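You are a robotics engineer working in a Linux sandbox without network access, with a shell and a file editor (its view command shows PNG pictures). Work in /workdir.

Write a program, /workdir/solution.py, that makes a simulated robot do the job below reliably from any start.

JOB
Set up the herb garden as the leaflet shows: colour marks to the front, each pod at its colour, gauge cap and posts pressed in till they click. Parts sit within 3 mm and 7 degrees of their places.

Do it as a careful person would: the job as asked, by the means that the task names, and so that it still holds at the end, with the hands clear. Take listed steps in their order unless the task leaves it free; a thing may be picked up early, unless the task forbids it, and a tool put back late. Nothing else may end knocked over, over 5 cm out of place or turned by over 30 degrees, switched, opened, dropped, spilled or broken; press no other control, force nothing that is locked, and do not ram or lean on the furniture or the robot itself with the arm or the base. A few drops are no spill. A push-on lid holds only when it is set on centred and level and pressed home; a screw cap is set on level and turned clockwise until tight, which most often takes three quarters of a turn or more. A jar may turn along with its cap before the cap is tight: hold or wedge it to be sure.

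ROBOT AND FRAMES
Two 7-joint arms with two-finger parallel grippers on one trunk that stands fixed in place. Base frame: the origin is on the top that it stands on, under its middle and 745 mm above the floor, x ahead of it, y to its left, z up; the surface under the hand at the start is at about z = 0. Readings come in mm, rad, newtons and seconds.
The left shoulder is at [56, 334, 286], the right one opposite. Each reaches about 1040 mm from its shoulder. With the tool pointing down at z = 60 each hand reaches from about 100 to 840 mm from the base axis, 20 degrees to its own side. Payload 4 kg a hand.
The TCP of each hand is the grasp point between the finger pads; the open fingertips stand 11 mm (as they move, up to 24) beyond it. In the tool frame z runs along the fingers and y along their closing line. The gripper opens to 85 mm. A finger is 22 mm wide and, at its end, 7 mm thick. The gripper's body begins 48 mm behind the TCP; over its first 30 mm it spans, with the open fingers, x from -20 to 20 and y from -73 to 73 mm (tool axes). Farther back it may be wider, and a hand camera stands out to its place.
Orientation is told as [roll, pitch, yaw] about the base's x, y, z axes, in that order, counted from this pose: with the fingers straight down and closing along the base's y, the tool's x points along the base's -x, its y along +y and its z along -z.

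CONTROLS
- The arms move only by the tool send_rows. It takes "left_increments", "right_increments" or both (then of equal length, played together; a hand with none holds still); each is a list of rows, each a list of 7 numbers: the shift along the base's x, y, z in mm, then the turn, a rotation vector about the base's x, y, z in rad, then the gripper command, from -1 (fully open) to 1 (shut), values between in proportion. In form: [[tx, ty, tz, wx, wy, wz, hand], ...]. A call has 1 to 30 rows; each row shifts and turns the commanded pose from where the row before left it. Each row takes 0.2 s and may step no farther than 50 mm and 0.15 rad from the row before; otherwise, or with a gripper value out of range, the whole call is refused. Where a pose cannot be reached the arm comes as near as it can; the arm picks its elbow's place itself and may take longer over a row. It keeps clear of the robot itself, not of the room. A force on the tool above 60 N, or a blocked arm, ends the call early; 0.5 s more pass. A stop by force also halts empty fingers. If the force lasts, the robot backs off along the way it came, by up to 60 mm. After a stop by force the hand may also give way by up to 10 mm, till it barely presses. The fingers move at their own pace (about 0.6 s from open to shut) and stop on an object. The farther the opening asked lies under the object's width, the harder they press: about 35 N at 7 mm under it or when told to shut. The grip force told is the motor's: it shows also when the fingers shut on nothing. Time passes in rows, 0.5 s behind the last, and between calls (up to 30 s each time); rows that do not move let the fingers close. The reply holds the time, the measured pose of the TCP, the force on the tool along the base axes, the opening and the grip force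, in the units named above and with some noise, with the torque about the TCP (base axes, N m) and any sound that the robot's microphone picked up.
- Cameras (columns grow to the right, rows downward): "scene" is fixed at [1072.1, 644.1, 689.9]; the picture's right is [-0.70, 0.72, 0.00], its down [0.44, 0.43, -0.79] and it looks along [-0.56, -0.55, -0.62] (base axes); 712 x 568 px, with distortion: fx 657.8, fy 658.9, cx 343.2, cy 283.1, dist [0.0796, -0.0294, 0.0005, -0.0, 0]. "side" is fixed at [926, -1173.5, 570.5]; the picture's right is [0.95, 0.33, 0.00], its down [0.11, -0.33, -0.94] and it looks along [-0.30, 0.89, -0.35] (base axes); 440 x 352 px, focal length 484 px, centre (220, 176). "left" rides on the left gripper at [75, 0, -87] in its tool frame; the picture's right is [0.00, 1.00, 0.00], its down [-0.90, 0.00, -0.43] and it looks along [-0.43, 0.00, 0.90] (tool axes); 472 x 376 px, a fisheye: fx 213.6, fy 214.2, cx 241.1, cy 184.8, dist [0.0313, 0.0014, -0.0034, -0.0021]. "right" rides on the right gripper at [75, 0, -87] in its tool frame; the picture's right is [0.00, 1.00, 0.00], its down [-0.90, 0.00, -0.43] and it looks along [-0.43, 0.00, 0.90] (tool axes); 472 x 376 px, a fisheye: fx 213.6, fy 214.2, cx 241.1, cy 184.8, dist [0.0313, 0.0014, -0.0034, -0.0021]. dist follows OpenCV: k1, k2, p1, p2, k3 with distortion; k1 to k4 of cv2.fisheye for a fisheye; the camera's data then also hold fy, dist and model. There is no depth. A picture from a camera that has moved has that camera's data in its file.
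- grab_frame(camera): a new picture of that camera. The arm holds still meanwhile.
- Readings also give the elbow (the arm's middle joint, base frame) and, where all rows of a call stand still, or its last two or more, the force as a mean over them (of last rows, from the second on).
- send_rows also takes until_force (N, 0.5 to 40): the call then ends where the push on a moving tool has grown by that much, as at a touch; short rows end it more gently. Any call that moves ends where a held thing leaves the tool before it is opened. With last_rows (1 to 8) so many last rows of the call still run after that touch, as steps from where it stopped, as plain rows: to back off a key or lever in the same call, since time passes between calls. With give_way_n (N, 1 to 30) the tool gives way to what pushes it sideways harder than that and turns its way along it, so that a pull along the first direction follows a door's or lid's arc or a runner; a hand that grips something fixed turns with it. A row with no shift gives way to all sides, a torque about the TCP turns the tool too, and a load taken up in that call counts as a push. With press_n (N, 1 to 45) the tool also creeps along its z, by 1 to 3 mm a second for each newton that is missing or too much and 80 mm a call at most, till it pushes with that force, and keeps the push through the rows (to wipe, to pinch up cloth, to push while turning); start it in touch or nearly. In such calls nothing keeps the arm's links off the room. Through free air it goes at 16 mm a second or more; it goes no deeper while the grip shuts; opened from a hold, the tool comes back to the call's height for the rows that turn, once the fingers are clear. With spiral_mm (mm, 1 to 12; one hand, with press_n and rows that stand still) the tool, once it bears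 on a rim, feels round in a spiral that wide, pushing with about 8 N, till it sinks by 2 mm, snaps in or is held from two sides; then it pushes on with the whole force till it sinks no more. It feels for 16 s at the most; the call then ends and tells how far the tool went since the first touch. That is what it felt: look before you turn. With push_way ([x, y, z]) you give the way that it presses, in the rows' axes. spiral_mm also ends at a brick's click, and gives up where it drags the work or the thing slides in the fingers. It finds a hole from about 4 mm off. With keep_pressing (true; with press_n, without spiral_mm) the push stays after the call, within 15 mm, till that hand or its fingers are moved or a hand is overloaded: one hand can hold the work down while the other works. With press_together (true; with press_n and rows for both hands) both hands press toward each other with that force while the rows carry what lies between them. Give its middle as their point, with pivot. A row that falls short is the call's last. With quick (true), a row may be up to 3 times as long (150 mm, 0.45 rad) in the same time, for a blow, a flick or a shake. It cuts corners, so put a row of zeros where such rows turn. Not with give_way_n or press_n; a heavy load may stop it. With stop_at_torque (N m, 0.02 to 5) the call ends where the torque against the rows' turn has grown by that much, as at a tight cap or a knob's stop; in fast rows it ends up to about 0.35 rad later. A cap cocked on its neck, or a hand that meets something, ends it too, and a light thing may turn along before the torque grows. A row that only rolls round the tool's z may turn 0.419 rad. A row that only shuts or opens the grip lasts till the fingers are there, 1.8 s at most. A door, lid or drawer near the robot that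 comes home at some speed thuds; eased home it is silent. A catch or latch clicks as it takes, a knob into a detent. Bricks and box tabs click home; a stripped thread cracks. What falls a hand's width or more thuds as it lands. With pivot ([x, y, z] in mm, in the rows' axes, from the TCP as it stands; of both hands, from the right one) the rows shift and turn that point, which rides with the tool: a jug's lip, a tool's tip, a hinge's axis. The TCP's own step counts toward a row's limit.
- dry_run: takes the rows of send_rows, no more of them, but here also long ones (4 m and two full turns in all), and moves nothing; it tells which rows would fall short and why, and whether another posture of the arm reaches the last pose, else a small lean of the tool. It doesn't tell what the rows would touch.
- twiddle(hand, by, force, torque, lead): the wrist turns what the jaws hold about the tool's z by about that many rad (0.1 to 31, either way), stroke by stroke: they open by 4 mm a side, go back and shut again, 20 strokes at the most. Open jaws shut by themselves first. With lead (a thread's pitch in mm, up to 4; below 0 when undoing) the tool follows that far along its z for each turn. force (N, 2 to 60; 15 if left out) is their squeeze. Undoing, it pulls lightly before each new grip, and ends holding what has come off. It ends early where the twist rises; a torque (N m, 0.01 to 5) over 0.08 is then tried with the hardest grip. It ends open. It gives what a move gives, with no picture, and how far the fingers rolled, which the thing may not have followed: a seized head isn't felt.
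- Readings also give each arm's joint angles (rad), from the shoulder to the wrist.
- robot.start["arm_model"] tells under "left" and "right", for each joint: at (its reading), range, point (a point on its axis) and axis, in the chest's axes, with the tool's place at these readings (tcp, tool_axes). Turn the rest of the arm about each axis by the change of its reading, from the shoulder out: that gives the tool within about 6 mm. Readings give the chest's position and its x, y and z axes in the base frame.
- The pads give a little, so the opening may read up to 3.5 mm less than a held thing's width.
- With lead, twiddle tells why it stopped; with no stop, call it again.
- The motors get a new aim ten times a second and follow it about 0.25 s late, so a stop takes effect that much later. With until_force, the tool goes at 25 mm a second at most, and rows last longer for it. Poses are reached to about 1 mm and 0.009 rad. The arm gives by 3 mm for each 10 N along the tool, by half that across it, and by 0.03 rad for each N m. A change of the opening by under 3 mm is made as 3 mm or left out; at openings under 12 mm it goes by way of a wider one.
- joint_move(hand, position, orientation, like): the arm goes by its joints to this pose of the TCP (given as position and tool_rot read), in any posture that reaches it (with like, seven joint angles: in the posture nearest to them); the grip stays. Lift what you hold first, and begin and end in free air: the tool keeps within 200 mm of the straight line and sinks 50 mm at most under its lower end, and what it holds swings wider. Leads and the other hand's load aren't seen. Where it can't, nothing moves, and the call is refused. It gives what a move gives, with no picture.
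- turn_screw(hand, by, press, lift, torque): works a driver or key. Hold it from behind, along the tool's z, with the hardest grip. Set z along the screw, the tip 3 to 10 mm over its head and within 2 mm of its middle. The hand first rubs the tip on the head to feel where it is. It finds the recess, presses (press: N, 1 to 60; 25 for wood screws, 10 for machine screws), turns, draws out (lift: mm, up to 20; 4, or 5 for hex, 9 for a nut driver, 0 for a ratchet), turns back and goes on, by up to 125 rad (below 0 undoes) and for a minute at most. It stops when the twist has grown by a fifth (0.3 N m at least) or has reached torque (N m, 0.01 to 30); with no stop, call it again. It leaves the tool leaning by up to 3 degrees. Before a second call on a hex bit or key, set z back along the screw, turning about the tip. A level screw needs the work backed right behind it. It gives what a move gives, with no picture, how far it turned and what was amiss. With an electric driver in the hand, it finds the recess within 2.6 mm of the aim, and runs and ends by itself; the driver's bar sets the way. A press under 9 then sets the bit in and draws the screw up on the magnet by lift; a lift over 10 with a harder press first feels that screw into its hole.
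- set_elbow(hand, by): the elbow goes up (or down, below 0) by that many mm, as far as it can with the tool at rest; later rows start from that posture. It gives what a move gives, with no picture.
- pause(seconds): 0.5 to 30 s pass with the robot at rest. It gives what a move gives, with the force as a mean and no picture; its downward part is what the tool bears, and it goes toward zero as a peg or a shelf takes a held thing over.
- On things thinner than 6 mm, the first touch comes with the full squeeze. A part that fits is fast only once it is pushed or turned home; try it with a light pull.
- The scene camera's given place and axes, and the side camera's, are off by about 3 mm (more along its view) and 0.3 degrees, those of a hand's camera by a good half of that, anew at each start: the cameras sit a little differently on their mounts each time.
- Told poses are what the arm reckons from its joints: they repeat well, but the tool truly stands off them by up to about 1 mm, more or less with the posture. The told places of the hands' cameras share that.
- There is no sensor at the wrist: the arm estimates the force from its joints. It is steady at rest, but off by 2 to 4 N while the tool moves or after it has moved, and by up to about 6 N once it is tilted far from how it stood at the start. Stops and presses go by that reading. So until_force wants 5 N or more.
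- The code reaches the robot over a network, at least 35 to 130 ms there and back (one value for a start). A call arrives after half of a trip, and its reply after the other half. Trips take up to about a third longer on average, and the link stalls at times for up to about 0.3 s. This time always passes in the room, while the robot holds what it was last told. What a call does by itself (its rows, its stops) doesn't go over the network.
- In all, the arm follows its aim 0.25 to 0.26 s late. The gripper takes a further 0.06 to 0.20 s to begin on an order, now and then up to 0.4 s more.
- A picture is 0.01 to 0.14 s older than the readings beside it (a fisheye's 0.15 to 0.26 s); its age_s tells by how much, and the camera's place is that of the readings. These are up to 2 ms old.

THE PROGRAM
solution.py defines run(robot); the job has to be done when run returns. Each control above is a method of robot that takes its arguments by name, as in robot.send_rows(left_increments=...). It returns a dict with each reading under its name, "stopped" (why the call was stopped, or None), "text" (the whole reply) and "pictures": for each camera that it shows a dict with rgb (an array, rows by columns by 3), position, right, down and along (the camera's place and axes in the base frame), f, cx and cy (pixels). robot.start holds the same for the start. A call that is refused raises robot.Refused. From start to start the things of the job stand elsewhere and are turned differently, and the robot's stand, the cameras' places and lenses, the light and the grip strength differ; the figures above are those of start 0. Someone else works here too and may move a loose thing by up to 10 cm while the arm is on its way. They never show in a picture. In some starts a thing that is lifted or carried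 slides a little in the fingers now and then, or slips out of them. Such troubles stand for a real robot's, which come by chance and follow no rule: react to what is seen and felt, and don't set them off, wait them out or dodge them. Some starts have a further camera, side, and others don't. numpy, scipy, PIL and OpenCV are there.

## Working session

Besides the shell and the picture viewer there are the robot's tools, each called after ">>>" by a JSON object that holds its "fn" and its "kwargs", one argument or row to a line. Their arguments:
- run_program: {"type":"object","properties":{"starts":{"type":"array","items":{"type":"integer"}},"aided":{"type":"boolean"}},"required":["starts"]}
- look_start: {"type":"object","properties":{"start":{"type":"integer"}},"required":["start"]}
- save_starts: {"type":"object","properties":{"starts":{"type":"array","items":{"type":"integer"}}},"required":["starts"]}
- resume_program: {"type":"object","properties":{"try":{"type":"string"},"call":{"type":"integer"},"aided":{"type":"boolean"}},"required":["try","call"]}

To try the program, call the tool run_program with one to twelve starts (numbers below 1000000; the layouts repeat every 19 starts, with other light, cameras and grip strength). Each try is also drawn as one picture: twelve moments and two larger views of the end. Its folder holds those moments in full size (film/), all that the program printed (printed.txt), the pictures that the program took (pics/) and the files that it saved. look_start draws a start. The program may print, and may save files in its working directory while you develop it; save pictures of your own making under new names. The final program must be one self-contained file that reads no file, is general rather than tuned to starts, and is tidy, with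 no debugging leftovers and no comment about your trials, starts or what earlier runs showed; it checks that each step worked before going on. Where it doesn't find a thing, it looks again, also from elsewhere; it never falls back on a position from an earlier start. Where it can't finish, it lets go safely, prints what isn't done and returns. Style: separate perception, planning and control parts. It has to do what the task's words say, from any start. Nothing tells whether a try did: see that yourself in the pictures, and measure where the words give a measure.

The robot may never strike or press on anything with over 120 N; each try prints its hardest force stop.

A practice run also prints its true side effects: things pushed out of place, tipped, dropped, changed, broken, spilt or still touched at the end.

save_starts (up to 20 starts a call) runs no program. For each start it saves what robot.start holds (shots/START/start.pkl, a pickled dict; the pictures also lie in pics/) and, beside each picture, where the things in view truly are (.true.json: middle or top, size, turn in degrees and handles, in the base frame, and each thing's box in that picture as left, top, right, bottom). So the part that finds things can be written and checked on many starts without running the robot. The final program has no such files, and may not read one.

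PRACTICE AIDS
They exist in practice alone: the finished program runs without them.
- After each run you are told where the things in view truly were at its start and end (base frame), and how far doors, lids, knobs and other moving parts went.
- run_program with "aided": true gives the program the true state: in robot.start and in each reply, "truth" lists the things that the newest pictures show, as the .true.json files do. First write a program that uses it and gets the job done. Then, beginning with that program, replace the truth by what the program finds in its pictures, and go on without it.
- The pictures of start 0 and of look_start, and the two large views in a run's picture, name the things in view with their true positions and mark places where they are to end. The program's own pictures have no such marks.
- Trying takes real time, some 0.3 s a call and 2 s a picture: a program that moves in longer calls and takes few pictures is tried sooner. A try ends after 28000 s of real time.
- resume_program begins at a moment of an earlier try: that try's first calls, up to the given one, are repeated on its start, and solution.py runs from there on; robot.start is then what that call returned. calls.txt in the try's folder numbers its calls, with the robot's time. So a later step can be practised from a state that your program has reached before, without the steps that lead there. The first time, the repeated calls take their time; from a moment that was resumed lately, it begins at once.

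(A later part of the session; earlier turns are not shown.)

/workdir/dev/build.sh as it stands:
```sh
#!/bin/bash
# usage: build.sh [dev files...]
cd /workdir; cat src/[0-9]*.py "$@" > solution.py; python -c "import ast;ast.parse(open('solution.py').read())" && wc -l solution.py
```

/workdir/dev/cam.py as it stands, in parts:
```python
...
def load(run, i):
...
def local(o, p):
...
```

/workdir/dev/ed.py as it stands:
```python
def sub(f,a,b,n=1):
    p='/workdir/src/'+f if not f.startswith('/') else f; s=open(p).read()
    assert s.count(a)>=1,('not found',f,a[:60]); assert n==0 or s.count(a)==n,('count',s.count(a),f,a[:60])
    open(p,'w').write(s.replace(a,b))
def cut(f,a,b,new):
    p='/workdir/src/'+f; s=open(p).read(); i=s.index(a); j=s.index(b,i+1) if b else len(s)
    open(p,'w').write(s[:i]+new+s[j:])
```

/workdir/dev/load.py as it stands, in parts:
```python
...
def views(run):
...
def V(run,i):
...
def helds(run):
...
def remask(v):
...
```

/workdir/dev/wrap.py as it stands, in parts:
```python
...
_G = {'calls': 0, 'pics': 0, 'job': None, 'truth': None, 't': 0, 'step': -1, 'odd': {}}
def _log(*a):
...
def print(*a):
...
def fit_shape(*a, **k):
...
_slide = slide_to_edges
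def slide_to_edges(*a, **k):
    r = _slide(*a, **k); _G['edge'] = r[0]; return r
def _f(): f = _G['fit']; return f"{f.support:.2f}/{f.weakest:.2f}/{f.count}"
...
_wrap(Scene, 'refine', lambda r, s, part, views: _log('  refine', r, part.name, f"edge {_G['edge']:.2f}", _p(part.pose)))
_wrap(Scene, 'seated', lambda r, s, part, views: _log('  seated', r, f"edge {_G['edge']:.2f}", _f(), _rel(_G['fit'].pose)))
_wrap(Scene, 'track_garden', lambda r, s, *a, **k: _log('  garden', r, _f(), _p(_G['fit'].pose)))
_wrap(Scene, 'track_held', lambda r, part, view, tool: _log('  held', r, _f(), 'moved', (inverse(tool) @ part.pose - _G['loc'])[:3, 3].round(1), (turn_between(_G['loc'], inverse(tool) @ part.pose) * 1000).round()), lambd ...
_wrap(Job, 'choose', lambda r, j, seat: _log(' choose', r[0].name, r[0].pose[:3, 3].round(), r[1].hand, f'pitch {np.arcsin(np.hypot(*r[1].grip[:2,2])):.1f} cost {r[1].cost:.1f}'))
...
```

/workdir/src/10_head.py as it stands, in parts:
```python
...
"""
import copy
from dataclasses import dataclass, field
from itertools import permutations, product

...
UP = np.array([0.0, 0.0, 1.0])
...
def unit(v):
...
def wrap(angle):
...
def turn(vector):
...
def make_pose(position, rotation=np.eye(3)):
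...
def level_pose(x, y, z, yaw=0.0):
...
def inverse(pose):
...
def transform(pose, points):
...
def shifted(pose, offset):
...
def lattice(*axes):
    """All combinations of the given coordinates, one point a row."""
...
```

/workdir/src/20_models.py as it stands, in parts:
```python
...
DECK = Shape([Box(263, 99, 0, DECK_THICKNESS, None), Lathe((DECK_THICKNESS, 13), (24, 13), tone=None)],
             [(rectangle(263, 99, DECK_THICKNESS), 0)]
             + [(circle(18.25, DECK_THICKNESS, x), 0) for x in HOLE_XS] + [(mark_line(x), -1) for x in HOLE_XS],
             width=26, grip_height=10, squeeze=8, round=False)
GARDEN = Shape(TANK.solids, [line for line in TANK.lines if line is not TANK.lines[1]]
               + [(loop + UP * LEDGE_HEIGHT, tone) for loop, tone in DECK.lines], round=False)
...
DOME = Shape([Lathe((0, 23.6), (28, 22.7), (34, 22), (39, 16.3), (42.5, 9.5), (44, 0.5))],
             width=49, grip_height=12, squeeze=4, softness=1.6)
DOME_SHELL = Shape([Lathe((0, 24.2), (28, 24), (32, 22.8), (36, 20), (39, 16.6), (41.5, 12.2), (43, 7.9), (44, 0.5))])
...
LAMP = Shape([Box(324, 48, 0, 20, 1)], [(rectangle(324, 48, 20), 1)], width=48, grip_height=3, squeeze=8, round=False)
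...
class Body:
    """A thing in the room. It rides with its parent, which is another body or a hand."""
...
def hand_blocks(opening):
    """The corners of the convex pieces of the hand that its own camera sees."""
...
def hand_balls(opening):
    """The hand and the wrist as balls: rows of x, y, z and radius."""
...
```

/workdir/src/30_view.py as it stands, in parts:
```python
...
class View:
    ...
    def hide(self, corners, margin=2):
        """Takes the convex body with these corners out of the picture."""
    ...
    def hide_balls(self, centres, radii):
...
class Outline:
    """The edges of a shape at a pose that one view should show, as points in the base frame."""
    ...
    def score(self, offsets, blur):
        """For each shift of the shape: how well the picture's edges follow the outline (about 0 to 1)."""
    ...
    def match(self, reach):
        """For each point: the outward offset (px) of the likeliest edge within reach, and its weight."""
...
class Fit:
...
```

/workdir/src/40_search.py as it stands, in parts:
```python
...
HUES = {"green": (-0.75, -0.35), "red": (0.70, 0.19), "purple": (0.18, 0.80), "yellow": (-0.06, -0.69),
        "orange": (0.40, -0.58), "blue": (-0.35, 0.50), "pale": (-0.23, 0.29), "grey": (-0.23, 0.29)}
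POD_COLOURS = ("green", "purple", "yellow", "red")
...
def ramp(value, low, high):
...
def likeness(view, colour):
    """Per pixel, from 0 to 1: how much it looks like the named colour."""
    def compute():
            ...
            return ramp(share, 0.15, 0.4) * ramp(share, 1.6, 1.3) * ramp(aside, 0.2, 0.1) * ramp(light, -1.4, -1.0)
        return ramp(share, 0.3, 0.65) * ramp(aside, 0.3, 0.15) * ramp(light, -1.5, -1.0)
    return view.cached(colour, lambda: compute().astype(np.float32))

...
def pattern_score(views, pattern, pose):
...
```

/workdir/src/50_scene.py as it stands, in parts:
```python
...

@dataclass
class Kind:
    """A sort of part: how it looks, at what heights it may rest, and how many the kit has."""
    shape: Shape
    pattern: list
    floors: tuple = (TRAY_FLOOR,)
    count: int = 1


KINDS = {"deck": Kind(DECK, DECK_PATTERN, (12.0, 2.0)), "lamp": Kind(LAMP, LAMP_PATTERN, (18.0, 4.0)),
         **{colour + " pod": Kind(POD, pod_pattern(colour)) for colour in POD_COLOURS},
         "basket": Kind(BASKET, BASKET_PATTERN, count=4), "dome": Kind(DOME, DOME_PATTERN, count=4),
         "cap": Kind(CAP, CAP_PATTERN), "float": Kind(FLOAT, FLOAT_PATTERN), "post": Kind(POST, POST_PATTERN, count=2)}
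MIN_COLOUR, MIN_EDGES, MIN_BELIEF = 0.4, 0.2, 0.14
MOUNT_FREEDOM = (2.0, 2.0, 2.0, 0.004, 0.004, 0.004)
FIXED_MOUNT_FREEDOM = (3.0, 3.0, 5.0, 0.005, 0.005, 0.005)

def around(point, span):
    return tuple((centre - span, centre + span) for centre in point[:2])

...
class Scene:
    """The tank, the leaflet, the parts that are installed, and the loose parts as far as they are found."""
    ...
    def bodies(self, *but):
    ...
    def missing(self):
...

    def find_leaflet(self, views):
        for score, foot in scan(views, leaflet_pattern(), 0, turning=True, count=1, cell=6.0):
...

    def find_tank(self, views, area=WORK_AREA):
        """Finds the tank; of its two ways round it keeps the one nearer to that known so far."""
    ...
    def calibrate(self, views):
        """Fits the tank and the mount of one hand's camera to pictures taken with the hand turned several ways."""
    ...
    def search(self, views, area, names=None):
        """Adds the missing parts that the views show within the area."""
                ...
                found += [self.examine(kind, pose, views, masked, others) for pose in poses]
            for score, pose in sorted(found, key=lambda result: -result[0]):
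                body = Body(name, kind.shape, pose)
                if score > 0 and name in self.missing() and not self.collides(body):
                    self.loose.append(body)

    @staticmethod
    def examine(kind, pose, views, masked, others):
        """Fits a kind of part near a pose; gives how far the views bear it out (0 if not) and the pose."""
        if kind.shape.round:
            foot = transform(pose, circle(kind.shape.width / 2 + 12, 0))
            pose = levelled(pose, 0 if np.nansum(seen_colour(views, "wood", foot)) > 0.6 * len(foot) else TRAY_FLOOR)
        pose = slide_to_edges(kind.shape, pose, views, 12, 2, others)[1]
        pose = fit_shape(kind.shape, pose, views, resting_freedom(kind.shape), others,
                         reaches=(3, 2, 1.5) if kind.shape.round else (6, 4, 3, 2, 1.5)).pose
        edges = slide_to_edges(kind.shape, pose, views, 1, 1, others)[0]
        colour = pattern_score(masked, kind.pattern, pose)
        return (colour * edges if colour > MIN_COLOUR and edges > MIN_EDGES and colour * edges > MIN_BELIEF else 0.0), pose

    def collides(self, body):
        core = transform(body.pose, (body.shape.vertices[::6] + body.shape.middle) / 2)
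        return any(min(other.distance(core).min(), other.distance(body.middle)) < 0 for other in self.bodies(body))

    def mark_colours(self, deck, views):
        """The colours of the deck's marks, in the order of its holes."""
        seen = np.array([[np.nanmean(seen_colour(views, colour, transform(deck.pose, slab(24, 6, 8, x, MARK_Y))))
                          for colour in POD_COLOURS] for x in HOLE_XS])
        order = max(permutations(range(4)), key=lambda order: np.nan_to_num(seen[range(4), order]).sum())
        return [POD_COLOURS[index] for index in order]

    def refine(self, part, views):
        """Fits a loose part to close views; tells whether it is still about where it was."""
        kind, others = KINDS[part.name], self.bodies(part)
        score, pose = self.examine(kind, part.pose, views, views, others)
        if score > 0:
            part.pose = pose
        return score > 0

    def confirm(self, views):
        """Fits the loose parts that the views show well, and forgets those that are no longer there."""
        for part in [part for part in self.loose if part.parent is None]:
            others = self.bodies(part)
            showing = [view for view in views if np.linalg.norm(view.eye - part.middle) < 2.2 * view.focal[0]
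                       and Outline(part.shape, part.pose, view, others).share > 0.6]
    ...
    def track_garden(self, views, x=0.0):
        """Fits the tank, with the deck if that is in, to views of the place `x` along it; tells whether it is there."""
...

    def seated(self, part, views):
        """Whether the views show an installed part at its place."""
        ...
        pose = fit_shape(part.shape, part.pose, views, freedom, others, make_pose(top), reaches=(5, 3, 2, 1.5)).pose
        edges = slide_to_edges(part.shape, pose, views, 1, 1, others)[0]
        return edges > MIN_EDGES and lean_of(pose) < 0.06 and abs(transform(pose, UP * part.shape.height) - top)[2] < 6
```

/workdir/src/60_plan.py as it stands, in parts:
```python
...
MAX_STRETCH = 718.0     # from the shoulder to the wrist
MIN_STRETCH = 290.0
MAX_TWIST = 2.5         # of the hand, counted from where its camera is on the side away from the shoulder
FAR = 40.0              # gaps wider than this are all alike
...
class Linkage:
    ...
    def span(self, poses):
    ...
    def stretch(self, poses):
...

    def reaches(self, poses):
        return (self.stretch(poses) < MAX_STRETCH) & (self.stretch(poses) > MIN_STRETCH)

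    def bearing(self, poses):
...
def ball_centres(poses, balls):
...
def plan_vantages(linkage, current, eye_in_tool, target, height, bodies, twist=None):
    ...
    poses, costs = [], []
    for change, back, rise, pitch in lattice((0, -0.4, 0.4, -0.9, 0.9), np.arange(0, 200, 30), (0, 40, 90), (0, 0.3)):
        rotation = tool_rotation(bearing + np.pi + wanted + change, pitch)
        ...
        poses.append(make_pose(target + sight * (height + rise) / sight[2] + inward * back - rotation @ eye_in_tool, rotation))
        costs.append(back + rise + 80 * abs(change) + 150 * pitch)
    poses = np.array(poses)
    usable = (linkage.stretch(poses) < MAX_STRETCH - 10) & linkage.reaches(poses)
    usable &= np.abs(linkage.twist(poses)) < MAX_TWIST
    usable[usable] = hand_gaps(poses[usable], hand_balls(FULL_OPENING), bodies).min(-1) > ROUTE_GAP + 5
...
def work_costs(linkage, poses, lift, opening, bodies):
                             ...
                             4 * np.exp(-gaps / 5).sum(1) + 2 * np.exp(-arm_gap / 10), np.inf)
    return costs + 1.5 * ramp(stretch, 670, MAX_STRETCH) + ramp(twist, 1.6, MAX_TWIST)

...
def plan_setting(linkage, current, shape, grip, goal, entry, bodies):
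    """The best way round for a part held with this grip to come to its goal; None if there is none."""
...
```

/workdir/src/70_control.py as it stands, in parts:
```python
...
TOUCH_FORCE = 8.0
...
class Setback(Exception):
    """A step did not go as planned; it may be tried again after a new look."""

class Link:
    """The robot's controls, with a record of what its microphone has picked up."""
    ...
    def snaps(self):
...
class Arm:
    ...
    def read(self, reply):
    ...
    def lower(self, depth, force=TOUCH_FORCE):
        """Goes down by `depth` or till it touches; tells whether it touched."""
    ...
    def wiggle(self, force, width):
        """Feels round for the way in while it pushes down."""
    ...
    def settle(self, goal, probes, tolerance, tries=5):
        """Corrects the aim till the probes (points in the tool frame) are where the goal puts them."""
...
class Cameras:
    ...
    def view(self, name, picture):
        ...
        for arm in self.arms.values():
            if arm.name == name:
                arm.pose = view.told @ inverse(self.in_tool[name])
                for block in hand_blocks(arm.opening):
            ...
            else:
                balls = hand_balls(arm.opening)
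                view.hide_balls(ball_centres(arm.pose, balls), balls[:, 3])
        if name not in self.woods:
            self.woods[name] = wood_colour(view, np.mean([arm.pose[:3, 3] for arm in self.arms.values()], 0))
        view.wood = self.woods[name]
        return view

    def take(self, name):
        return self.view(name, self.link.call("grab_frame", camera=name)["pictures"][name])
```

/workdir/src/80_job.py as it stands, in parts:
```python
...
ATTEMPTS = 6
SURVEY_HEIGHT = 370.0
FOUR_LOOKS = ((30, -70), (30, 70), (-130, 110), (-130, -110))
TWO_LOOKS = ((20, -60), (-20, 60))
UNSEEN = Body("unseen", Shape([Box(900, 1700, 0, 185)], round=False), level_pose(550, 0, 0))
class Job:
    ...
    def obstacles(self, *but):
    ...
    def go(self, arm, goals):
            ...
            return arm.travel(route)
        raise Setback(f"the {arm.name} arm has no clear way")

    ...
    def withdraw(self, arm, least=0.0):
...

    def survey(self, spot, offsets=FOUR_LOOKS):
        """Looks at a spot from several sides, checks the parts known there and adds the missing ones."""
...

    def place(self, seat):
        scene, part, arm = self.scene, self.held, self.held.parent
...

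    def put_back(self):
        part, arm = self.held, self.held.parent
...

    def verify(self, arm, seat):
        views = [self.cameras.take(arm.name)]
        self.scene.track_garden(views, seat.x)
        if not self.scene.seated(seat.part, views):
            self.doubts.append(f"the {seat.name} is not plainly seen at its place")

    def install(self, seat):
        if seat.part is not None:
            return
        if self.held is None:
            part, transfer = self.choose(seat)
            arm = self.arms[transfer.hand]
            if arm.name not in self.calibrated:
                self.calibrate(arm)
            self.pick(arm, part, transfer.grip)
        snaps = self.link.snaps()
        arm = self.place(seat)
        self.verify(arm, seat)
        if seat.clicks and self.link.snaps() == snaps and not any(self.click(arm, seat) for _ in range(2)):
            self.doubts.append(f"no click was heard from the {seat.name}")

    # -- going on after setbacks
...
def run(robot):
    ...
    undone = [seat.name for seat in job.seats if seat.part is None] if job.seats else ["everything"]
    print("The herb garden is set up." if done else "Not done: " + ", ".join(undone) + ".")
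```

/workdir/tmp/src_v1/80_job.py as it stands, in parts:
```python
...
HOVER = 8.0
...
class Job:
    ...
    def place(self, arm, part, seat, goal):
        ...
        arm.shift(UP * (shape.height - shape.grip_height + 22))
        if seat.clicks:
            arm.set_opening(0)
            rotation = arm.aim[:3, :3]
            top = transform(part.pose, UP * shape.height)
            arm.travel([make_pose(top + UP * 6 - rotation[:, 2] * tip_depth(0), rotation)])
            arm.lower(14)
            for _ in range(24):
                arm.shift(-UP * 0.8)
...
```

```bash
cd /workdir && cat > dev/t13.py <<'E'
exec(open('dev/load.py').read())
def track(part, views, tool, A=.1, B=.2):
    shape, across = DOME_SHELL if part.shape is DOME else part.shape, unit(np.cross(tool[:3, 1], UP))
    pads = make_pose(transform(tool, UP * 14), np.c_[across, tool[:3, 1], np.cross(across, tool[:3, 1])])
    spin = 1e-6 if shape.round else 0.02

    def judged(pose, sideways, downward, tilt):
        fit = fit_shape(shape, pose, views, (sideways, 1.0, downward, 0.003, tilt, spin), (), pads, (2.5, 1.5)) if downward > 1 else Fit(pose,0,0)
        fit = fit_shape(shape, fit.pose, views[:1], (0.4, 1.0, 0.5, 0.003, 0.006, spin), (), pads, (2.5, 1.5, 1.5))
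        checks = [fit_shape(shape, fit.pose, [view], (1, 1, 1, 1e-6, 1e-6, 1e-6), reaches=(1.5, 1.5)) for view in views[1:]]
        return np.mean([(f.support + f.weakest) / 2 for f in [fit] + checks if f.count > 12]), fit

    stayed = judged(part.pose, 0, 0, 0)
    sunk = max((judged(shifted(part.pose, -UP * drop), 0.2, 2, 0.004) for drop in (-5, 3, 6, 9, 12, 15, 18)), key=lambda r: r[0])
    slides = lattice(np.arange(-9, 10), (0,), np.arange(-9, 19)) @ tool[:3, :3].T
    trials = []
    for tilt in np.linspace(-1, 1, 15) * min(0.3, 28 / shape.radius):
        pose = pads @ make_pose([0, 0, 0], turn([0, tilt, 0])) @ inverse(pads) @ stayed[1].pose
        outlines = [Outline(shape, pose, view, spacing=2) for view in views]
        scores = np.mean([o.score(slides, 0.6) / max(len(o.points), 20) for o in outlines], 0) - 0.002 * np.linalg.norm(slides, axis=1)
        trials.append((scores.max() - 0.2 * abs(tilt), shifted(pose, slides[np.argmax(scores)])))
    trials.sort(key=lambda t: -t[0])
    free = max((judged(pose, 1.5, 1.5, 0.015) for _, pose in trials[:4]), key=lambda r: r[0])
    opts=[(stayed[0], stayed[1]), (sunk[0] - A, sunk[1]), (free[0] - B, free[1])]
    k=int(np.argmax([o[0] for o in opts]))
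    return opts[k][1], (k, stayed[0], sunk[0], free[0]), (stayed,sunk,free)
if __name__=='__main__':
 rng=np.random.default_rng(0); res=[]; t0=time.time()
 for run in sys.argv[2:]:
    for n in helds(run):
        h=V(run,n); v=remask(V(run,n+1)); b=h.held; tool=h.tools[h.name][0]; p0=b.pose; pads=tool@level_pose(0,0,14)
        shape=DOME_SHELL if b.shape is DOME else b.shape
        ref=fit_shape(shape,p0,[h],(0.4,1,.5,.003,.006,1e-6 if shape.round else .02),(),pads,(3,2,1.5)).pose
        for k in range(4):
            if k and run.endswith('8') and b.shape is LAMP: continue
            if k==1: b.pose=shifted(p0,UP*rng.uniform(3,12))
            elif k==2: b.pose=pads@make_pose([rng.choice([-1,1])*rng.uniform(2,6),0,-rng.normal()*3-3])@inverse(pads)@p0
            elif k==3: b.pose=pads@make_pose([rng.normal()*2.5,0,-rng.normal()*3-3],turn([0,rng.normal()*min(.08,7/b.shape.radius),0]))@inverse(pads)@p0
            f,sc,opts=track(b,[h,v],tool)
            res.append((run,n,b.name.split()[-1],k,[(s,(f.pose-ref)[:3,3],abs((inverse(ref)@f.pose)[:2,2]).max()*100) for s,f in opts]))
 pickle.dump(res,open(sys.argv[1],'wb')); print(time.time()-t0)
E
export OMP_NUM_THREADS=1 OPENBLAS_NUM_THREADS=1
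python dev/t13.py tmp/r1.pkl 011_start{3,4,5,8} & python dev/t13.py tmp/r2.pkl 011_start{6,9,10,13}; wait
cat > dev/t14.py <<'E'
import pickle,numpy as np,sys
np.set_printoptions(precision=1,suppress=True)
res=pickle.load(open('tmp/r1.pkl','rb'))+pickle.load(open('tmp/r2.pkl','rb'))
A,B=map(float,sys.argv[1:3]); out={}
for run,n,name,k,o in res:
    i=int(np.argmax([o[0][0],o[1][0]-A,o[2][0]-B])); s,e,t=o[i]
    if k==0 and (i or s<.4): print(run[4:],n,name,i,[round(float(x[0]),2) for x in o],e,round(t,1))
    if k: out.setdefault(name,{}).setdefault(k,[]).append((np.hypot(*e[:2]),abs(e[2])))
for name,d in out.items():
    print(name.ljust(6),' | '.join(f"{np.percentile(np.array(r)[:,0],[50,85,100])} z{np.percentile(np.array(r)[:,1],[50,85,100])}" for r in d.values()))
E
python dev/t14.py .1 .2
```

```text
173.2055687904358
180.54332947731018
start3 26 float 1 [0.44, 0.61, 0.65] [-0.2  0.  -1.6] 0.1
start3 91 dome 2 [0.48, 0.61, 0.73] [ 0.1 -0.1 -2.1] 6.0
start3 106 lamp 1 [0.46, 0.63, 0.63] [-0.   0.  -0.8] 0.5
start4 74 dome 1 [0.4, 0.51, 0.55] [-0.  -0.5 -4.8] 0.0
start4 79 dome 2 [0.32, 0.58, 0.69] [1.2 0.3 0.4] 3.8
start4 84 dome 2 [0.31, 0.49, 0.65] [ 0.7  0.3 -1. ] 3.6
start4 89 dome 1 [0.3, 0.61, 0.69] [-0.2 -0.1 -3. ] 0.0
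start4 99 post 1 [0.58, 0.73, 0.57] [ 0.1  0.  -3.1] 0.0
start5 29 cap 2 [0.49, 0.45, 0.72] [0.8 3.3 1.9] 3.0
start8 76 dome 1 [0.54, 0.71, 0.72] [-0.1 -0.1  2.7] 0.0
start8 86 dome 1 [0.52, 0.63, 0.69] [-0.1  0.2 -1.5] 0.0
start8 106 lamp 1 [0.18, 0.54, 0.59] [-1.3 -0.  -5.8] 0.6
start8 110 lamp 1 [0.13, 0.58, 0.45] [ -1.8  -0.5 -13.4] 0.6
start6 89 dome 1 [0.7, 0.83, 0.69] [-0.   0.3 -0.6] 0.1
start6 99 post 2 [0.56, 0.56, 0.78] [1.1 0.5 3.6] 0.1
start6 104 lamp 2 [0.4, 0.58, 0.69] [ 0.7 -0.9 -0.6] 0.5
start9 29 cap 2 [0.59, 0.46, 0.85] [1.  1.  1.2] 0.8
start13 90 dome 2 [0.56, 0.48, 0.92] [ 0.3 -2.3  2.7] 0.4
start13 95 dome 2 [0.5, 0.46, 0.96] [-0.4 -2.9  2.7] 4.0
deck   [0.  0.1 0.1] z[0.1 0.3 0.3] | [0.2 0.2 1.4] z[0.1 0.1 0.4] | [0.2 1.2 1.4] z[0.2 0.5 0.5]
float  [0.2 0.3 0.8] z[0.8 2.5 3.2] | [0.7 2.2 3. ] z[0.6 2.1 3.1] | [1.  1.9 2.1] z[0.8 3.9 5.9]
cap    [0.8 1.6 4. ] z[0.8 1.9 2.5] | [0.7 1.1 1.5] z[0.4 1.1 1.3] | [0.8 1.4 4.3] z[0.6 1.5 2.4]
basket [0.1 0.3 0.4] z[0.2 0.6 0.9] | [0.5 1.6 3.9] z[0.5 1.4 4. ] | [0.6 1.1 2.3] z[0.3 1.  1.7]
pod    [0.2 0.4 3.7] z[0.3 0.6 1.1] | [0.5 1.  3. ] z[0.7 1.4 2.4] | [0.5 1.1 2.9] z[0.5 0.9 1.3]
dome   [0.2 0.5 3. ] z[0.8 2.2 2.8] | [1.3 3.4 6.2] z[1.7 3.3 9.9] | [0.9 2.8 3.8] z[1.5 3.  4.9]
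post   [0.3 0.7 1.2] z[ 1.7  3.8 11.2] | [2.  3.3 3.8] z[2.5 4.7 8.8] | [1.  3.  3.9] z[ 1.8  4.2 12.2]
lamp   [0.  0.1 0.7] z[0.4 1.1 3.1] | [3.  4.8 5.4] z[0.3 4.9 7.5] | [0.8 2.6 2.6] z[0.3 1.  4.1]
```

```bash
cd /workdir && f(){ sed -n "$2" runs/$1/log.txt | sed -E 's/  +/ /g; s/\[ /[/g' | grep -v '^ pic\|refine' | cut -c1-170; }; f 011_start16 '121,140p'; echo ...; f 011_start16 '228,245p;715,720p'; echo; f 011_start7 '162,172p;345,354p'
```

```text
== recover t123.6
 saved state 3 at call 74
 #76 t127.8 r n16 d[140.5 310.8 160.9] w[1. 1. 984.] -> [361.6, -370.6, 283.7] F[1.5 -0.3 1.6] o85.2/0.0 
 garden True 0.89/0.88/1285 [369.9 -379.7 0.3] yaw 134.79 tilt [-0. 0.]
 #80 t131.5 r n13 d[-216.3 -415.3 -0.4] w[0. 0. -535.] -> [144.2, -786.2, 282.7] F[1.9 -0.2 1.2] o85.2/0.0 
 #83 t133.5 r n6 d[128.7 45.2 0. ] w[0. 0. 299.] -> [273.8, -741.1, 283.4] F[0.9 -1.9 0.3] o85.2/0.0 
 #86 t135.6 r n6 d[-17.2 163. 0. ] w[0. 0. 196.] -> [255.8, -577.6, 282.9] F[-1.3 0. 1.7] o85.2/0.0 
 #89 t138.0 r n7 d[-199.8 -70.3 0. ] w[0. 0. -692.] -> [56.1, -647.8, 283.8] F[1.5 0. 0.6] o85.2/0.1 
 search, missing then ['cap']
 #93 t142.2 r n13 d[487. -20.8 0. ] w[0. 0. 977.] -> [543.7, -668.5, 283.0] F[-0.9 -0.6 1. ] o85.2/0.0 
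 #96 t144.3 r n6 d[64. 121.3 0. ] w[0. 0. 234.] -> [607.5, -547.5, 283.4] F[-0.5 -0.6 0.7] o85.2/0.0 
...
 search, missing then ['cap']
 #166 t214.3 r n6 d[-146.1 54.4 0. ] w[0. 0. 98.] -> [279.6, -362.3, 282.6] F[0.2 -2. -1.1] o85.2/0.1 
 #169 t216.5 r n7 d[-24.6 130.5 0. ] w[0. 0. 606.] -> [255.5, -231.5, 282.8] F[0.2 -1.8 1.5] o85.2/0.2 
 #172 t219.0 r n8 d[-168.3 -24.2 0. ] w[0. 0. 742.] -> [87.6, -255.7, 282.9] F[1.1 -1.9 1. ] o85.2/0.1 
 dry right hand would fall short: row 1, 2, 3, 4 (row 1: the arm would meet the robot's body; short by 6.0 mm and 0.07 rad; another posture of the arm reaches the last po
 dry right hand would fall short: row 2, 3, 4 (row 2: the arm would meet the robot's body; short by 50.0 mm and 0.716 rad; another posture of the arm reaches the last pos
 dry right hand would fall short: row 2, 3, 4, 5 (row 2: the arm would meet the robot's body; short by 37.0 mm and 0.524 rad; another posture of the arm reaches the last 
 dry right hand would fall short: row 1, 2, 3, 4 (row 1: the arm would meet the robot's body; short by 10.0 mm and 0.087 rad; another posture of the arm reaches the last 
 dry right hand would fall short: row 1, 2, 3, 4 (row 1: the arm would meet the robot's body; short by 8.0 mm and 0.087 rad; another posture of the arm reaches the last p
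 dry right hand would fall short: row 2, 3, 4 (row 2: the arm would meet the robot's body; short by 41.0 mm and 0.698 rad; no clear posture reaches the last pose from her
!! Setback: the right arm has no clear way.
 dry right hand would fall short: row 1, 2, 3, 4 (row 1: the arm would meet the robot's body; short by 5.0 mm and 0.052 rad; another posture of the arm reaches the last p
 dry right hand would fall short: row 2, 3, 4 (row 2: the arm would meet the robot's body; short by 41.0 mm and 0.698 rad; another posture of the arm reaches the last pos
!! Setback: the right arm has no clear way.
 #572 t548.9 r n20 d[109.7 -434.5 83.9] w[0. 0. -2428.] -> [92.3, -272.2, 284.3] F[-0.3 -0.7 0.7] o85.2/0.0 {'right hand out of reach, approached as far as the arm can': 
!! Setback while leaving: the right arm fell short.
!! Not done: cap, basket, basket, basket, basket, green pod, purple pod, yellow pod, red pod, dome, dome, dome, dome, post, post, lamp.

 #119 t176.5 l n7 d[24.1 130.3 0. ] w[0. 0. 608.] -> [278.7, 361.6, 282.3] F[-0.6 0. 3.2] o85.0/0.0 
 #122 t178.8 l n8 d[-145.8 60.5 0. ] w[0. 0. 747.] -> [132.8, 421.7, 282.0] F[1.6 -0.9 0.1] o85.0/0.1 
 dry left hand would fall short: row 2, 3, 4 (row 2: the arm would meet the robot's body; short by 12.0 mm and 0.122 rad; another posture of the arm reaches the last pose
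 dry left hand would fall short: row 2, 3, 4 (row 2: the arm would meet the robot's body; short by 27.0 mm and 0.367 rad; no clear posture reaches the last pose from here
 dry left hand would fall short: row 2, 3, 4 (row 2: the arm would meet the robot's body; short by 32.0 mm and 0.297 rad; another posture of the arm reaches the last pose
 dry left hand would fall short: row 2, 3, 4 (row 2: the arm would meet the robot's body; short by 24.0 mm and 0.279 rad; another posture of the arm reaches the last pose
 dry left hand would fall short: row 2, 3, 4 (row 2: the arm would meet the robot's body; short by 21.0 mm and 0.175 rad; another posture of the arm reaches the last pose
 dry left hand would fall short: row 3, 4, 5 (row 3: the arm would meet the robot's body; short by 51.0 mm and 0.611 rad; another posture of the arm reaches the last pose
!! Setback: the left arm has no clear way.
 search, missing then ['cap']
 #295 t305.2 l n8 d[-258.5 74.7 -0.5] w[0. 0. -119.] -> [257.5, 230.5, 282.2] F[2.4 -0.2 -0.1] o85.0/0.1 
 #298 t307.2 l n7 d[24.1 130.3 0. ] w[0. 0. 608.] -> [281.2, 361.1, 282.7] F[1.1 -0.4 0.7] o85.0/0.2 
 #301 t309.6 l n8 d[-145.8 60.5 0. ] w[0. 0. 747.] -> [135.0, 420.9, 282.9] F[4. -0.6 -0.8] o85.0/0.0 
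 #304 t316.3 l n18 d[-33.5 -201.3 40. ] w[0. 0. -2101.] -> [119.9, 327.2, 301.3] F[1.3 0.3 0.9] o85.0/0.1 {'left hand out of reach, approached as far as the arm can': "ro
!! Setback: the left arm fell short.
```

```bash
cd /workdir && cp -r src tmp/src_v2 && cat > tmp/e1.py <<'E'
exec(open('dev/ed.py').read())
# --- colours
sub('40_search.py','''        "orange": (0.40, -0.58), "blue": (-0.35, 0.50), "pale": (-0.23, 0.29), "grey": (-0.23, 0.29)}''',
'''        "orange": (0.40, -0.58), "glossy orange": (0.27, -0.14), "blue": (-0.35, 0.50), "pale": (-0.23, 0.29),
        "grey": (-0.23, 0.29)}''')
sub('40_search.py','''        return ramp(share, 0.3, 0.65) * ramp(aside, 0.3, 0.15) * ramp(light, -1.5, -1.0)
''','''        if colour == "glossy orange":
            return ramp(share, 0.4, 0.7) * ramp(aside, 0.2, 0.1) * ramp(light, -0.45, -0.25)
        plain = ramp(share, 0.3, 0.65) * ramp(aside, 0.3, 0.15) * ramp(light, -1.5, -1.0)
        return np.maximum(plain, likeness(view, "glossy orange")) if colour == "orange" else plain
''')
# --- scene
sub('50_scene.py','MIN_COLOUR, MIN_EDGES, MIN_BELIEF = 0.4, 0.2, 0.14','MIN_COLOUR, MIN_EDGES, MIN_BELIEF = 0.4, 0.2, 0.14\nPLAIN_EDGES = 0.5       # an outline as clear as this bears out a known part whatever its colour')
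sub('50_scene.py','''            for score, pose in sorted(found, key=lambda result: -result[0]):
                body = Body(name, kind.shape, pose)
                if score > 0 and name in self.missing() and not self.collides(body):
''','''            for sighting in sorted(found, key=lambda sighting: -sighting.belief):
                body = Body(name, kind.shape, sighting.pose)
                if sighting.belief > 0 and name in self.missing() and not self.collides(body):
''')
sub('50_scene.py','''gives how far the views bear it out (0 if not) and the pose."""''','''tells how far the views bear it out."""''')
cut('50_scene.py','''        edges = slide_to_edges(kind.shape, pose, views, 1, 1, others)[0]
        colour =''','''    def collides''','''        edges = slide_to_edges(kind.shape, pose, views, 1, 1, others)[0]
        return Sighting(pose, pattern_score(masked, kind.pattern, pose), edges)

''')
sub('50_scene.py','''def around(point, span):''','''@dataclass
class Sighting:
    pose: np.ndarray
    colour: float
    edges: float

    @property
    def belief(self):
        both = self.colour * self.edges
        return both if self.colour > MIN_COLOUR and self.edges > MIN_EDGES and both > MIN_BELIEF else 0.0


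def around(point, span):''')
cut('50_scene.py','''        score, pose = self.examine(kind, part.pose''','''    def confirm''','''        sighting = self.examine(kind, part.pose, views, views, others)
        there = sighting.belief > 0 or sighting.edges > PLAIN_EDGES
        if there:
            part.pose = sighting.pose
        return there

''')
cut('50_scene.py','''    @staticmethod
    def track_held''','''    def seated''','''    @staticmethod
    def track_held(part, views, tool):
        """Fits a part in the jaws to the hand's view and to others.

        It has stayed, sunk straight down, or slid and turned between the pads; the simpler account is preferred.
        """
        shape, across = DOME_SHELL if part.shape is DOME else part.shape, unit(np.cross(tool[:3, 1], UP))
        pads = make_pose(transform(tool, UP * 14), np.c_[across, tool[:3, 1], np.cross(across, tool[:3, 1])])

        def fitted(pose, seen_in, sideways, downward, tilt):
            freedom = (sideways, 1.0, downward, 0.003, tilt, 1e-6 if shape.round else 0.02)
            return fit_shape(shape, pose, seen_in, freedom, (), pads, (2.5, 1.5, 1.5))

        def judged(pose, oddness):
            fits = [fitted(pose, views[:1], 0.4, 0.5, 0.006)]
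            fits += [fit_shape(shape, fits[0].pose, [view], (1, 1, 1, 1e-6, 1e-6, 1e-6), reaches=(1.5, 1.5))
                     for view in views[1:]]
            return np.mean([(fit.support + fit.weakest) / 2 for fit in fits if fit.count > 12] or [0]) - oddness, fits[0].pose

        accounts = [judged(part.pose, 0)]
        accounts += [judged(fitted(shifted(part.pose, -UP * drop), views, 0.2, 2, 0.004).pose, 0.12)
                     for drop in (-5, 3, 6, 9, 12, 15, 18)]
        slides, trials = lattice(np.arange(-9, 10), (0,), np.arange(-9, 19)) @ tool[:3, :3].T, []
        for tilt in np.linspace(-1, 1, 15) * min(0.3, 28 / shape.radius):
            pose = pads @ make_pose([0, 0, 0], turn([0, tilt, 0])) @ inverse(pads) @ accounts[0][1]
            outlines = [Outline(shape, pose, view, spacing=2) for view in views]
            scores = np.mean([outline.score(slides, 0.6) / max(len(outline.points), 20) for outline in outlines], 0)
            scores -= 0.002 * np.linalg.norm(slides, axis=1) + 0.2 * abs(tilt)
            trials.append((scores.max(), shifted(pose, slides[np.argmax(scores)])))
        accounts += [judged(fitted(pose, views, 1.5, 1.5, 0.015).pose, 0.22)
                     for _, pose in sorted(trials, key=lambda trial: -trial[0])[:4]]
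        score, pose = max(accounts, key=lambda account: account[0])
        if score > 0.2:
            part.pose = pose
        return score

''')
# --- planning
sub('60_plan.py','''MAX_TWIST = 2.5 ''','''MIN_RANGE = 170.0       # the same, measured level
MAX_TWIST = 2.5 ''')
sub('60_plan.py','''    def reaches(self, poses):
        return (self.stretch(poses) < MAX_STRETCH) & (self.stretch(poses) > MIN_STRETCH)
''','''    def range(self, poses):
        return np.linalg.norm(self.span(poses)[..., :2], axis=-1)

    def reaches(self, poses):
        return (self.stretch(poses) < MAX_STRETCH) & (self.stretch(poses) > MIN_STRETCH) & (self.range(poses) > MIN_RANGE)
''')
sub('60_plan.py','np.arange(0, 200, 30), (0, 40, 90), (0, 0.3)):','np.arange(-120, 200, 30), (0, 40, 90), (0, 0.3)):')
sub('60_plan.py','costs.append(back + rise','costs.append(abs(back) + rise')
sub('60_plan.py','usable = (linkage.stretch(poses) < MAX_STRETCH - 10) & linkage.reaches(poses)\n','usable = (linkage.stretch(poses) < MAX_STRETCH - 10) & (linkage.range(poses) > MIN_RANGE + 110)\n')
sub('60_plan.py','return costs + 1.5 * ramp(stretch, 670, MAX_STRETCH) + ramp(twist, 1.6, MAX_TWIST)','return (costs + 1.5 * ramp(stretch, 670, MAX_STRETCH) + ramp(twist, 1.6, MAX_TWIST)\n            + 2 * ramp(linkage.range(poses), MIN_RANGE + 110, MIN_RANGE))')
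# --- cameras
cut('70_control.py','''            if arm.name == name:
                arm.pose''','''        if name not in self.woods''','''            balls = hand_balls(arm.opening)
            if arm.name == name:
                arm.pose = view.told @ inverse(self.in_tool[name])
            if arm.name == name or name in self.fixed:
                balls = balls[balls[:, 2] < -70]
                for block in hand_blocks(arm.opening):
                    view.hide(transform(arm.pose, block), 1 if name in self.fixed else 2)
            if arm.name != name:
                view.hide_balls(ball_centres(arm.pose, balls), balls[:, 3])
''')
sub('70_control.py','''["pictures"][name])
''','''["pictures"][name])

    def take_pair(self, arm):
        """A picture from the hand and one from the side."""
        return [self.take(name) for name in [arm.name] + self.fixed[:1]]
''')
# --- job
cut('80_job.py','''    def survey(self''','''    def find_tank''','''    def look_round(self, spot, offsets, height=SURVEY_HEIGHT):
        """Views of a spot from a fixed camera, and from those of the offsets that the nearest hand can get to."""
        arm, views = self.nearest_arm(spot), []
        if arm.name not in self.calibrated:
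            self.calibrate(arm)
        ahead = unit((spot - arm.linkage.shoulder) * [1, 1, 0])
        for along, across in offsets:
            with suppress(NoWay):
                view = self.look_at(arm, spot + along * ahead + across * np.cross(UP, ahead), height, 0.0)
                views.append(view)
        return views + [self.cameras.take(name) for name in self.cameras.fixed[:1]]

    def survey(self, spot, offsets=FOUR_LOOKS):
        """Looks at a spot from several sides, checks the parts known there and adds the missing ones."""
        views = self.look_round(spot * [1, 1, 0], offsets)
        if len(views) > 2:
            self.scene.confirm(views)
            self.scene.search(views, around(spot, 270))
        return views

    def sweep(self):
        """Surveys all round the tank till no part is missing."""
        middle = self.scene.tank.pose[:3, 3]
        spots = [spot for spot in middle + lattice((-130, 130), (-520, -260, 0, 260, 520), (0,))
                 if 300 < np.linalg.norm((spot - self.nearest_arm(spot).linkage.shoulder)[:2]) < 780]
        known = np.array([body.middle for body in self.scene.bodies(self.scene.leaflet)])
        for spot in sorted(spots, key=lambda spot: np.linalg.norm(known - spot, axis=1).min()):
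            if self.scene.missing():
                self.survey(spot)

''')
sub('10_head.py','import copy\n','import copy\nfrom contextlib import suppress\n')
sub('70_control.py','''class Link:''','''class NoWay(Setback):
    """The arm has no clear way to where it should go, and has not moved."""


class Link:''')
sub('80_job.py','raise Setback(f"the {arm.name} arm has no clear way")','raise NoWay(f"the {arm.name} arm has no clear way")')
cut('80_job.py','''    def place(self, seat):''','''    def put_back''','''    def look_at_held(self):
        self.check_hold()
        arm = self.held.parent
        views = self.cameras.take_pair(arm)
        self.scene.track_held(self.held, views, arm.pose)
        return views

    def bring(self, seat):
        """Takes the held part over its place and looks at both; gives its goal in the tank's frame."""
        scene, part, arm = self.scene, self.held, self.held.parent
        goal = plan_setting(arm.linkage, arm.pose, part.shape, inverse(part.local), self.goal(seat), seat.entry, self.obstacles())
        if goal is None:
            self.put_back()
            raise Setback(f"the {part.name} cannot be set down as it is held")
        goal, self.suspect = inverse(scene.tank.pose) @ goal, None
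        tops = [body.local[2, 3] + body.shape.height for body in scene.installed if abs(body.local[0, 3] - seat.x) < 160]
        rises = max([seat.entry + HOVER] + [top + 14 - seat.z for top in tops]), seat.entry + HOVER, seat.entry + 10
        hovers = [self.tool_above(goal, rise) for rise in rises]
        if part.shape is LAMP:
            hovers = [shifted(hovers[0], scene.tank.pose[:3, 1] * aside) for aside in (-120, 120, -90, 90)]
        self.go(arm, hovers)
        if not scene.track_garden(self.look_at_held()[:1], seat.x):
            raise Setback("the tank is not where it was")
        if part.shape is LAMP:
            self.go(arm, [self.tool_above(goal, rise) for rise in rises])
            self.look_at_held()
        return goal

    def tool_above(self, goal, rise):
        return shifted(self.scene.tank.pose @ goal @ inverse(self.held.local), UP * rise)

    def insert(self, seat, goal):
        """Lowers the held part into its place; tells whether it went in."""
        part, arm = self.held, self.held.parent

        def height():
            return (inverse(self.scene.tank.pose) @ part.pose)[2, 3] - seat.z

        ends = [[0, 0, 0]] if part.shape.round else [[-140, 0, 0], [140, 0, 0]]
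        arm.settle(self.tool_above(goal, seat.entry + 5), transform(part.local, ends), seat.play)
        self.check_hold()
        arm.lower(height() + 2 + 3 * seat.clicks, 5.0 if part.shape is DOME else TOUCH_FORCE)
        if height() > seat.slack:
            self.look_at_held()
        if height() > seat.slack:
            arm.wiggle(10, 4)
        if height() > seat.slack:
            self.look_at_held()
        self.check_hold()
        return height() <= seat.slack

    def place(self, seat):
        scene, part, arm = self.scene, self.held, self.held.parent
        for _ in range(2):
            goal = self.bring(seat)
            if self.insert(seat, goal):
                break
            self.withdraw(arm, 20)
        else:
            self.put_back()
            raise Setback(f"the {part.name} does not go in")
        self.release(scene.tank)
        part.local = goal
        scene.install(part)
        seat.part = part
        return arm

''')
sub('80_job.py','SURVEY_HEIGHT = 370.0\n','SURVEY_HEIGHT = 370.0\nHOVER = 20.0            # a part is brought this far over what it may meet\n')
sub('50_scene.py','''    def find_leaflet''','''    def install(self, part):
        self.loose.remove(part)
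        self.installed.append(part)
        if part.shape is DECK:
            self.tank.shape = GARDEN

    def find_leaflet''')
cut('80_job.py','''    def verify(self''','''    def install''','''    def verify(self, arm, seat):
        """Looks whether the part is at its place, if need be from other sides; if not, searches for it."""
        scene, part = self.scene, seat.part
        views = self.cameras.take_pair(arm)
        scene.track_garden(views[:1], seat.x)
        if scene.seated(part, views):
            return
        views = self.look_round(part.middle, TWO_LOOKS, 220)
        scene.track_garden(views[:-1], seat.x)
        if scene.seated(part, views):
            return
        scene.installed.remove(part)
        self.survey(part.middle)
        if part.name not in scene.missing():
            seat.part = None
            raise Setback(f"the {part.name} did not stay at its place")
        scene.installed.append(part)
        self.doubts.append(f"the {seat.name} is not plainly seen at its place")

''')
sub('80_job.py','''        self.verify(arm, seat)
        if seat.clicks and self.link.snaps() == snaps and not any(self.click(arm, seat) for _ in range(2)):
            self.doubts.append(f"no click was heard from the {seat.name}")
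''','''        if seat.clicks:
            self.scene.track_garden([self.cameras.take(arm.name)], seat.x)
            if self.link.snaps() > snaps or any(self.click(arm, seat) for _ in range(2)):
                return
            self.doubts.append(f"no click was heard from the {seat.name}")
        self.verify(arm, seat)
''')
sub('80_job.py','''    print("The herb garden is set up." if done else "Not done: " + ", ".join(undone) + ".")''','''    if not done:
        print("Not done: " + ", ".join(undone) + ".")
    elif not job.doubts:
        print("The herb garden is set up.")
''')
sub('/workdir/dev/wrap.py',"lambda r, part, view, tool: _log('  held', r, _f(), 'moved'","lambda r, part, view, tool: _log('  held', round(float(r), 2), 'moved'")
E
python tmp/e1.py && python dev/t10.py | grep -v '^\[' | cut -c1-200; grep -h 'seated' runs/011_start*/log.txt | awk '{print $4}' | sort -n | head -20 | tr '\n' ' '
```

```text
0.25 0.29 0.29 0.30 0.31 0.33 0.33 0.34 0.35 0.36 0.36 0.37 0.37 0.38 0.39 0.39 0.40 0.40 0.40 0.40 Traceback (most recent call last):
  File "/workdir/dev/t10.py", line 8, in <module>
    sc,pose=Scene.examine(KINDS['cap'],b.pose,[v],[v],others)
    ^^^^^^^
TypeError: cannot unpack non-iterable Sighting object
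```

```bash
cd /workdir && cat > tmp/e2.py <<'E'
exec(open('dev/ed.py').read())
sub('50_scene.py','''        edges = slide_to_edges(part.shape, pose, views, 1, 1, others)[0]
        return edges > MIN_EDGES and lean_of''','''        edges = [slide_to_edges(part.shape, pose, [view], 1, 1, others)[0] for view in views]
        edges = np.mean([score for score in edges if np.isfinite(score)] or [0])
        return edges > MIN_EDGES and lean_of''')
sub('/workdir/dev/wrap.py','''    r = _slide(*a, **k); _G['edge'] = r[0]; return r''','''    r = _slide(*a, **k); _G['edge'] = r[0]; _G['edges'] = (_G.get('edges', []) + [round(float(r[0]), 2)])[-4:]; return r''')
sub('/workdir/dev/wrap.py','''_log('  seated', r, f"edge {_G['edge']:.2f}",''','''_log('  seated', r, f"edge {_G['edges'][-len(views):]}",''')
sub('/workdir/dev/t10.py','sc,pose=Scene.examine(KINDS[\'cap\'],b.pose,[v],[v],others)','sc=Scene.examine(KINDS[\'cap\'],b.pose,[v],[v],others); pose=sc.pose; sc=sc.belief')
E
python tmp/e2.py && python dev/t10.py | grep -v '^\[' | cut -c1-200
cat > dev/t15.py <<'E'
# re-run the search on the saved survey views of each run and compare with what the run found
exec(open('dev/load.py').read())
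for run in sys.argv[1:]:
    txt=open(f'runs/{run}/log.txt').read().split('== deck')[0]
    groups=[]; cur=[]
    for l in txt.split('\n'):
        m=re.match(r'  pic (\d+)',l)
        if m: cur.append(int(m.group(1)))
        if l.startswith(' calib'): cur=[]
        if l.startswith(' search'): groups.append(cur); cur=[]
    last=V(run,max(max(g) for g in groups)+3); out=[]
    for g in groups:
        vs=[V(run,n) for n in g]; vs=vs[-5:] if len(vs)>5 and vs[-5].name in('left','right') else vs[-3:]
        sc=Scene(); sc.tank=[b for b in last.bodies if b.name=='tank'][0]; sc.loose=[b for b in last.bodies if b.name not in('cap','float','tank','leaflet')]
        spot=np.mean([v.eye for v in vs[:-1]],0)
        sc.search(vs,around(spot,300),('cap','float'))
        for b in sc.loose:
            if b.name in('cap','float'): out.append((b.name,round(float(np.linalg.norm(b.middle-[o for o in last.bodies if o.name==b.name][0].middle)),1)))
    print(run,out)
E
python dev/t15.py 011_start{3,4,5,6,7,8,9,10,13,16}
```

```text
011_start7 27 0.543287824362608 [ 655.89 -237.5     4.  ] [ 655.34 -236.19    4.02] wood [ 4.95  0.32 -0.43] [('orange', 1, np.float64(0.78)), ('orange', -1, np.float64(0.0))]
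011_start16 24 0.3712376594845857 [ 203.78 -745.41    4.02] [ 203.27 -746.29    4.03] wood [ 4.91  0.28 -0.42] [('orange', 1, np.float64(0.53)), ('orange', -1, np.float64(0.0))]
011_start3 29 0.7180636077496535 [ 668.92 -373.49    4.09] [ 668.81 -374.05    4.04] wood [ 4.95  0.27 -0.41] [('orange', 1, np.float64(1.0)), ('orange', -1, np.float64(0.0))]
011_start4 27 0.6074095844799351 [ 658.61 -344.39    4.07] [ 658.61 -345.23    4.02] wood [ 4.8   0.29 -0.4 ] [('orange', 1, np.float64(0.85)), ('orange', -1, np.float64(0.0))]
011_start3 [('cap', 0.0), ('float', 0.1)]
011_start4 [('cap', 0.1), ('float', 0.2)]
011_start5 [('cap', 0.1), ('float', 0.5)]
011_start6 [('cap', 0.1), ('float', 0.3)]
011_start7 [('cap', 0.1), ('float', 0.0)]
011_start8 [('cap', 0.0), ('float', 0.2)]
011_start9 [('cap', 0.1), ('float', 0.3)]
011_start10 [('cap', 0.0), ('float', 0.1)]
011_start13 [('cap', 0.0), ('float', 1.7), ('float', 0.1)]
011_start16 [('cap', 0.0), ('float', 0.4)]
```

```bash
cd /workdir && cat dev/cfg.json; dev/build.sh dev/wrap.py
```

```text
{}
1946 solution.py
```

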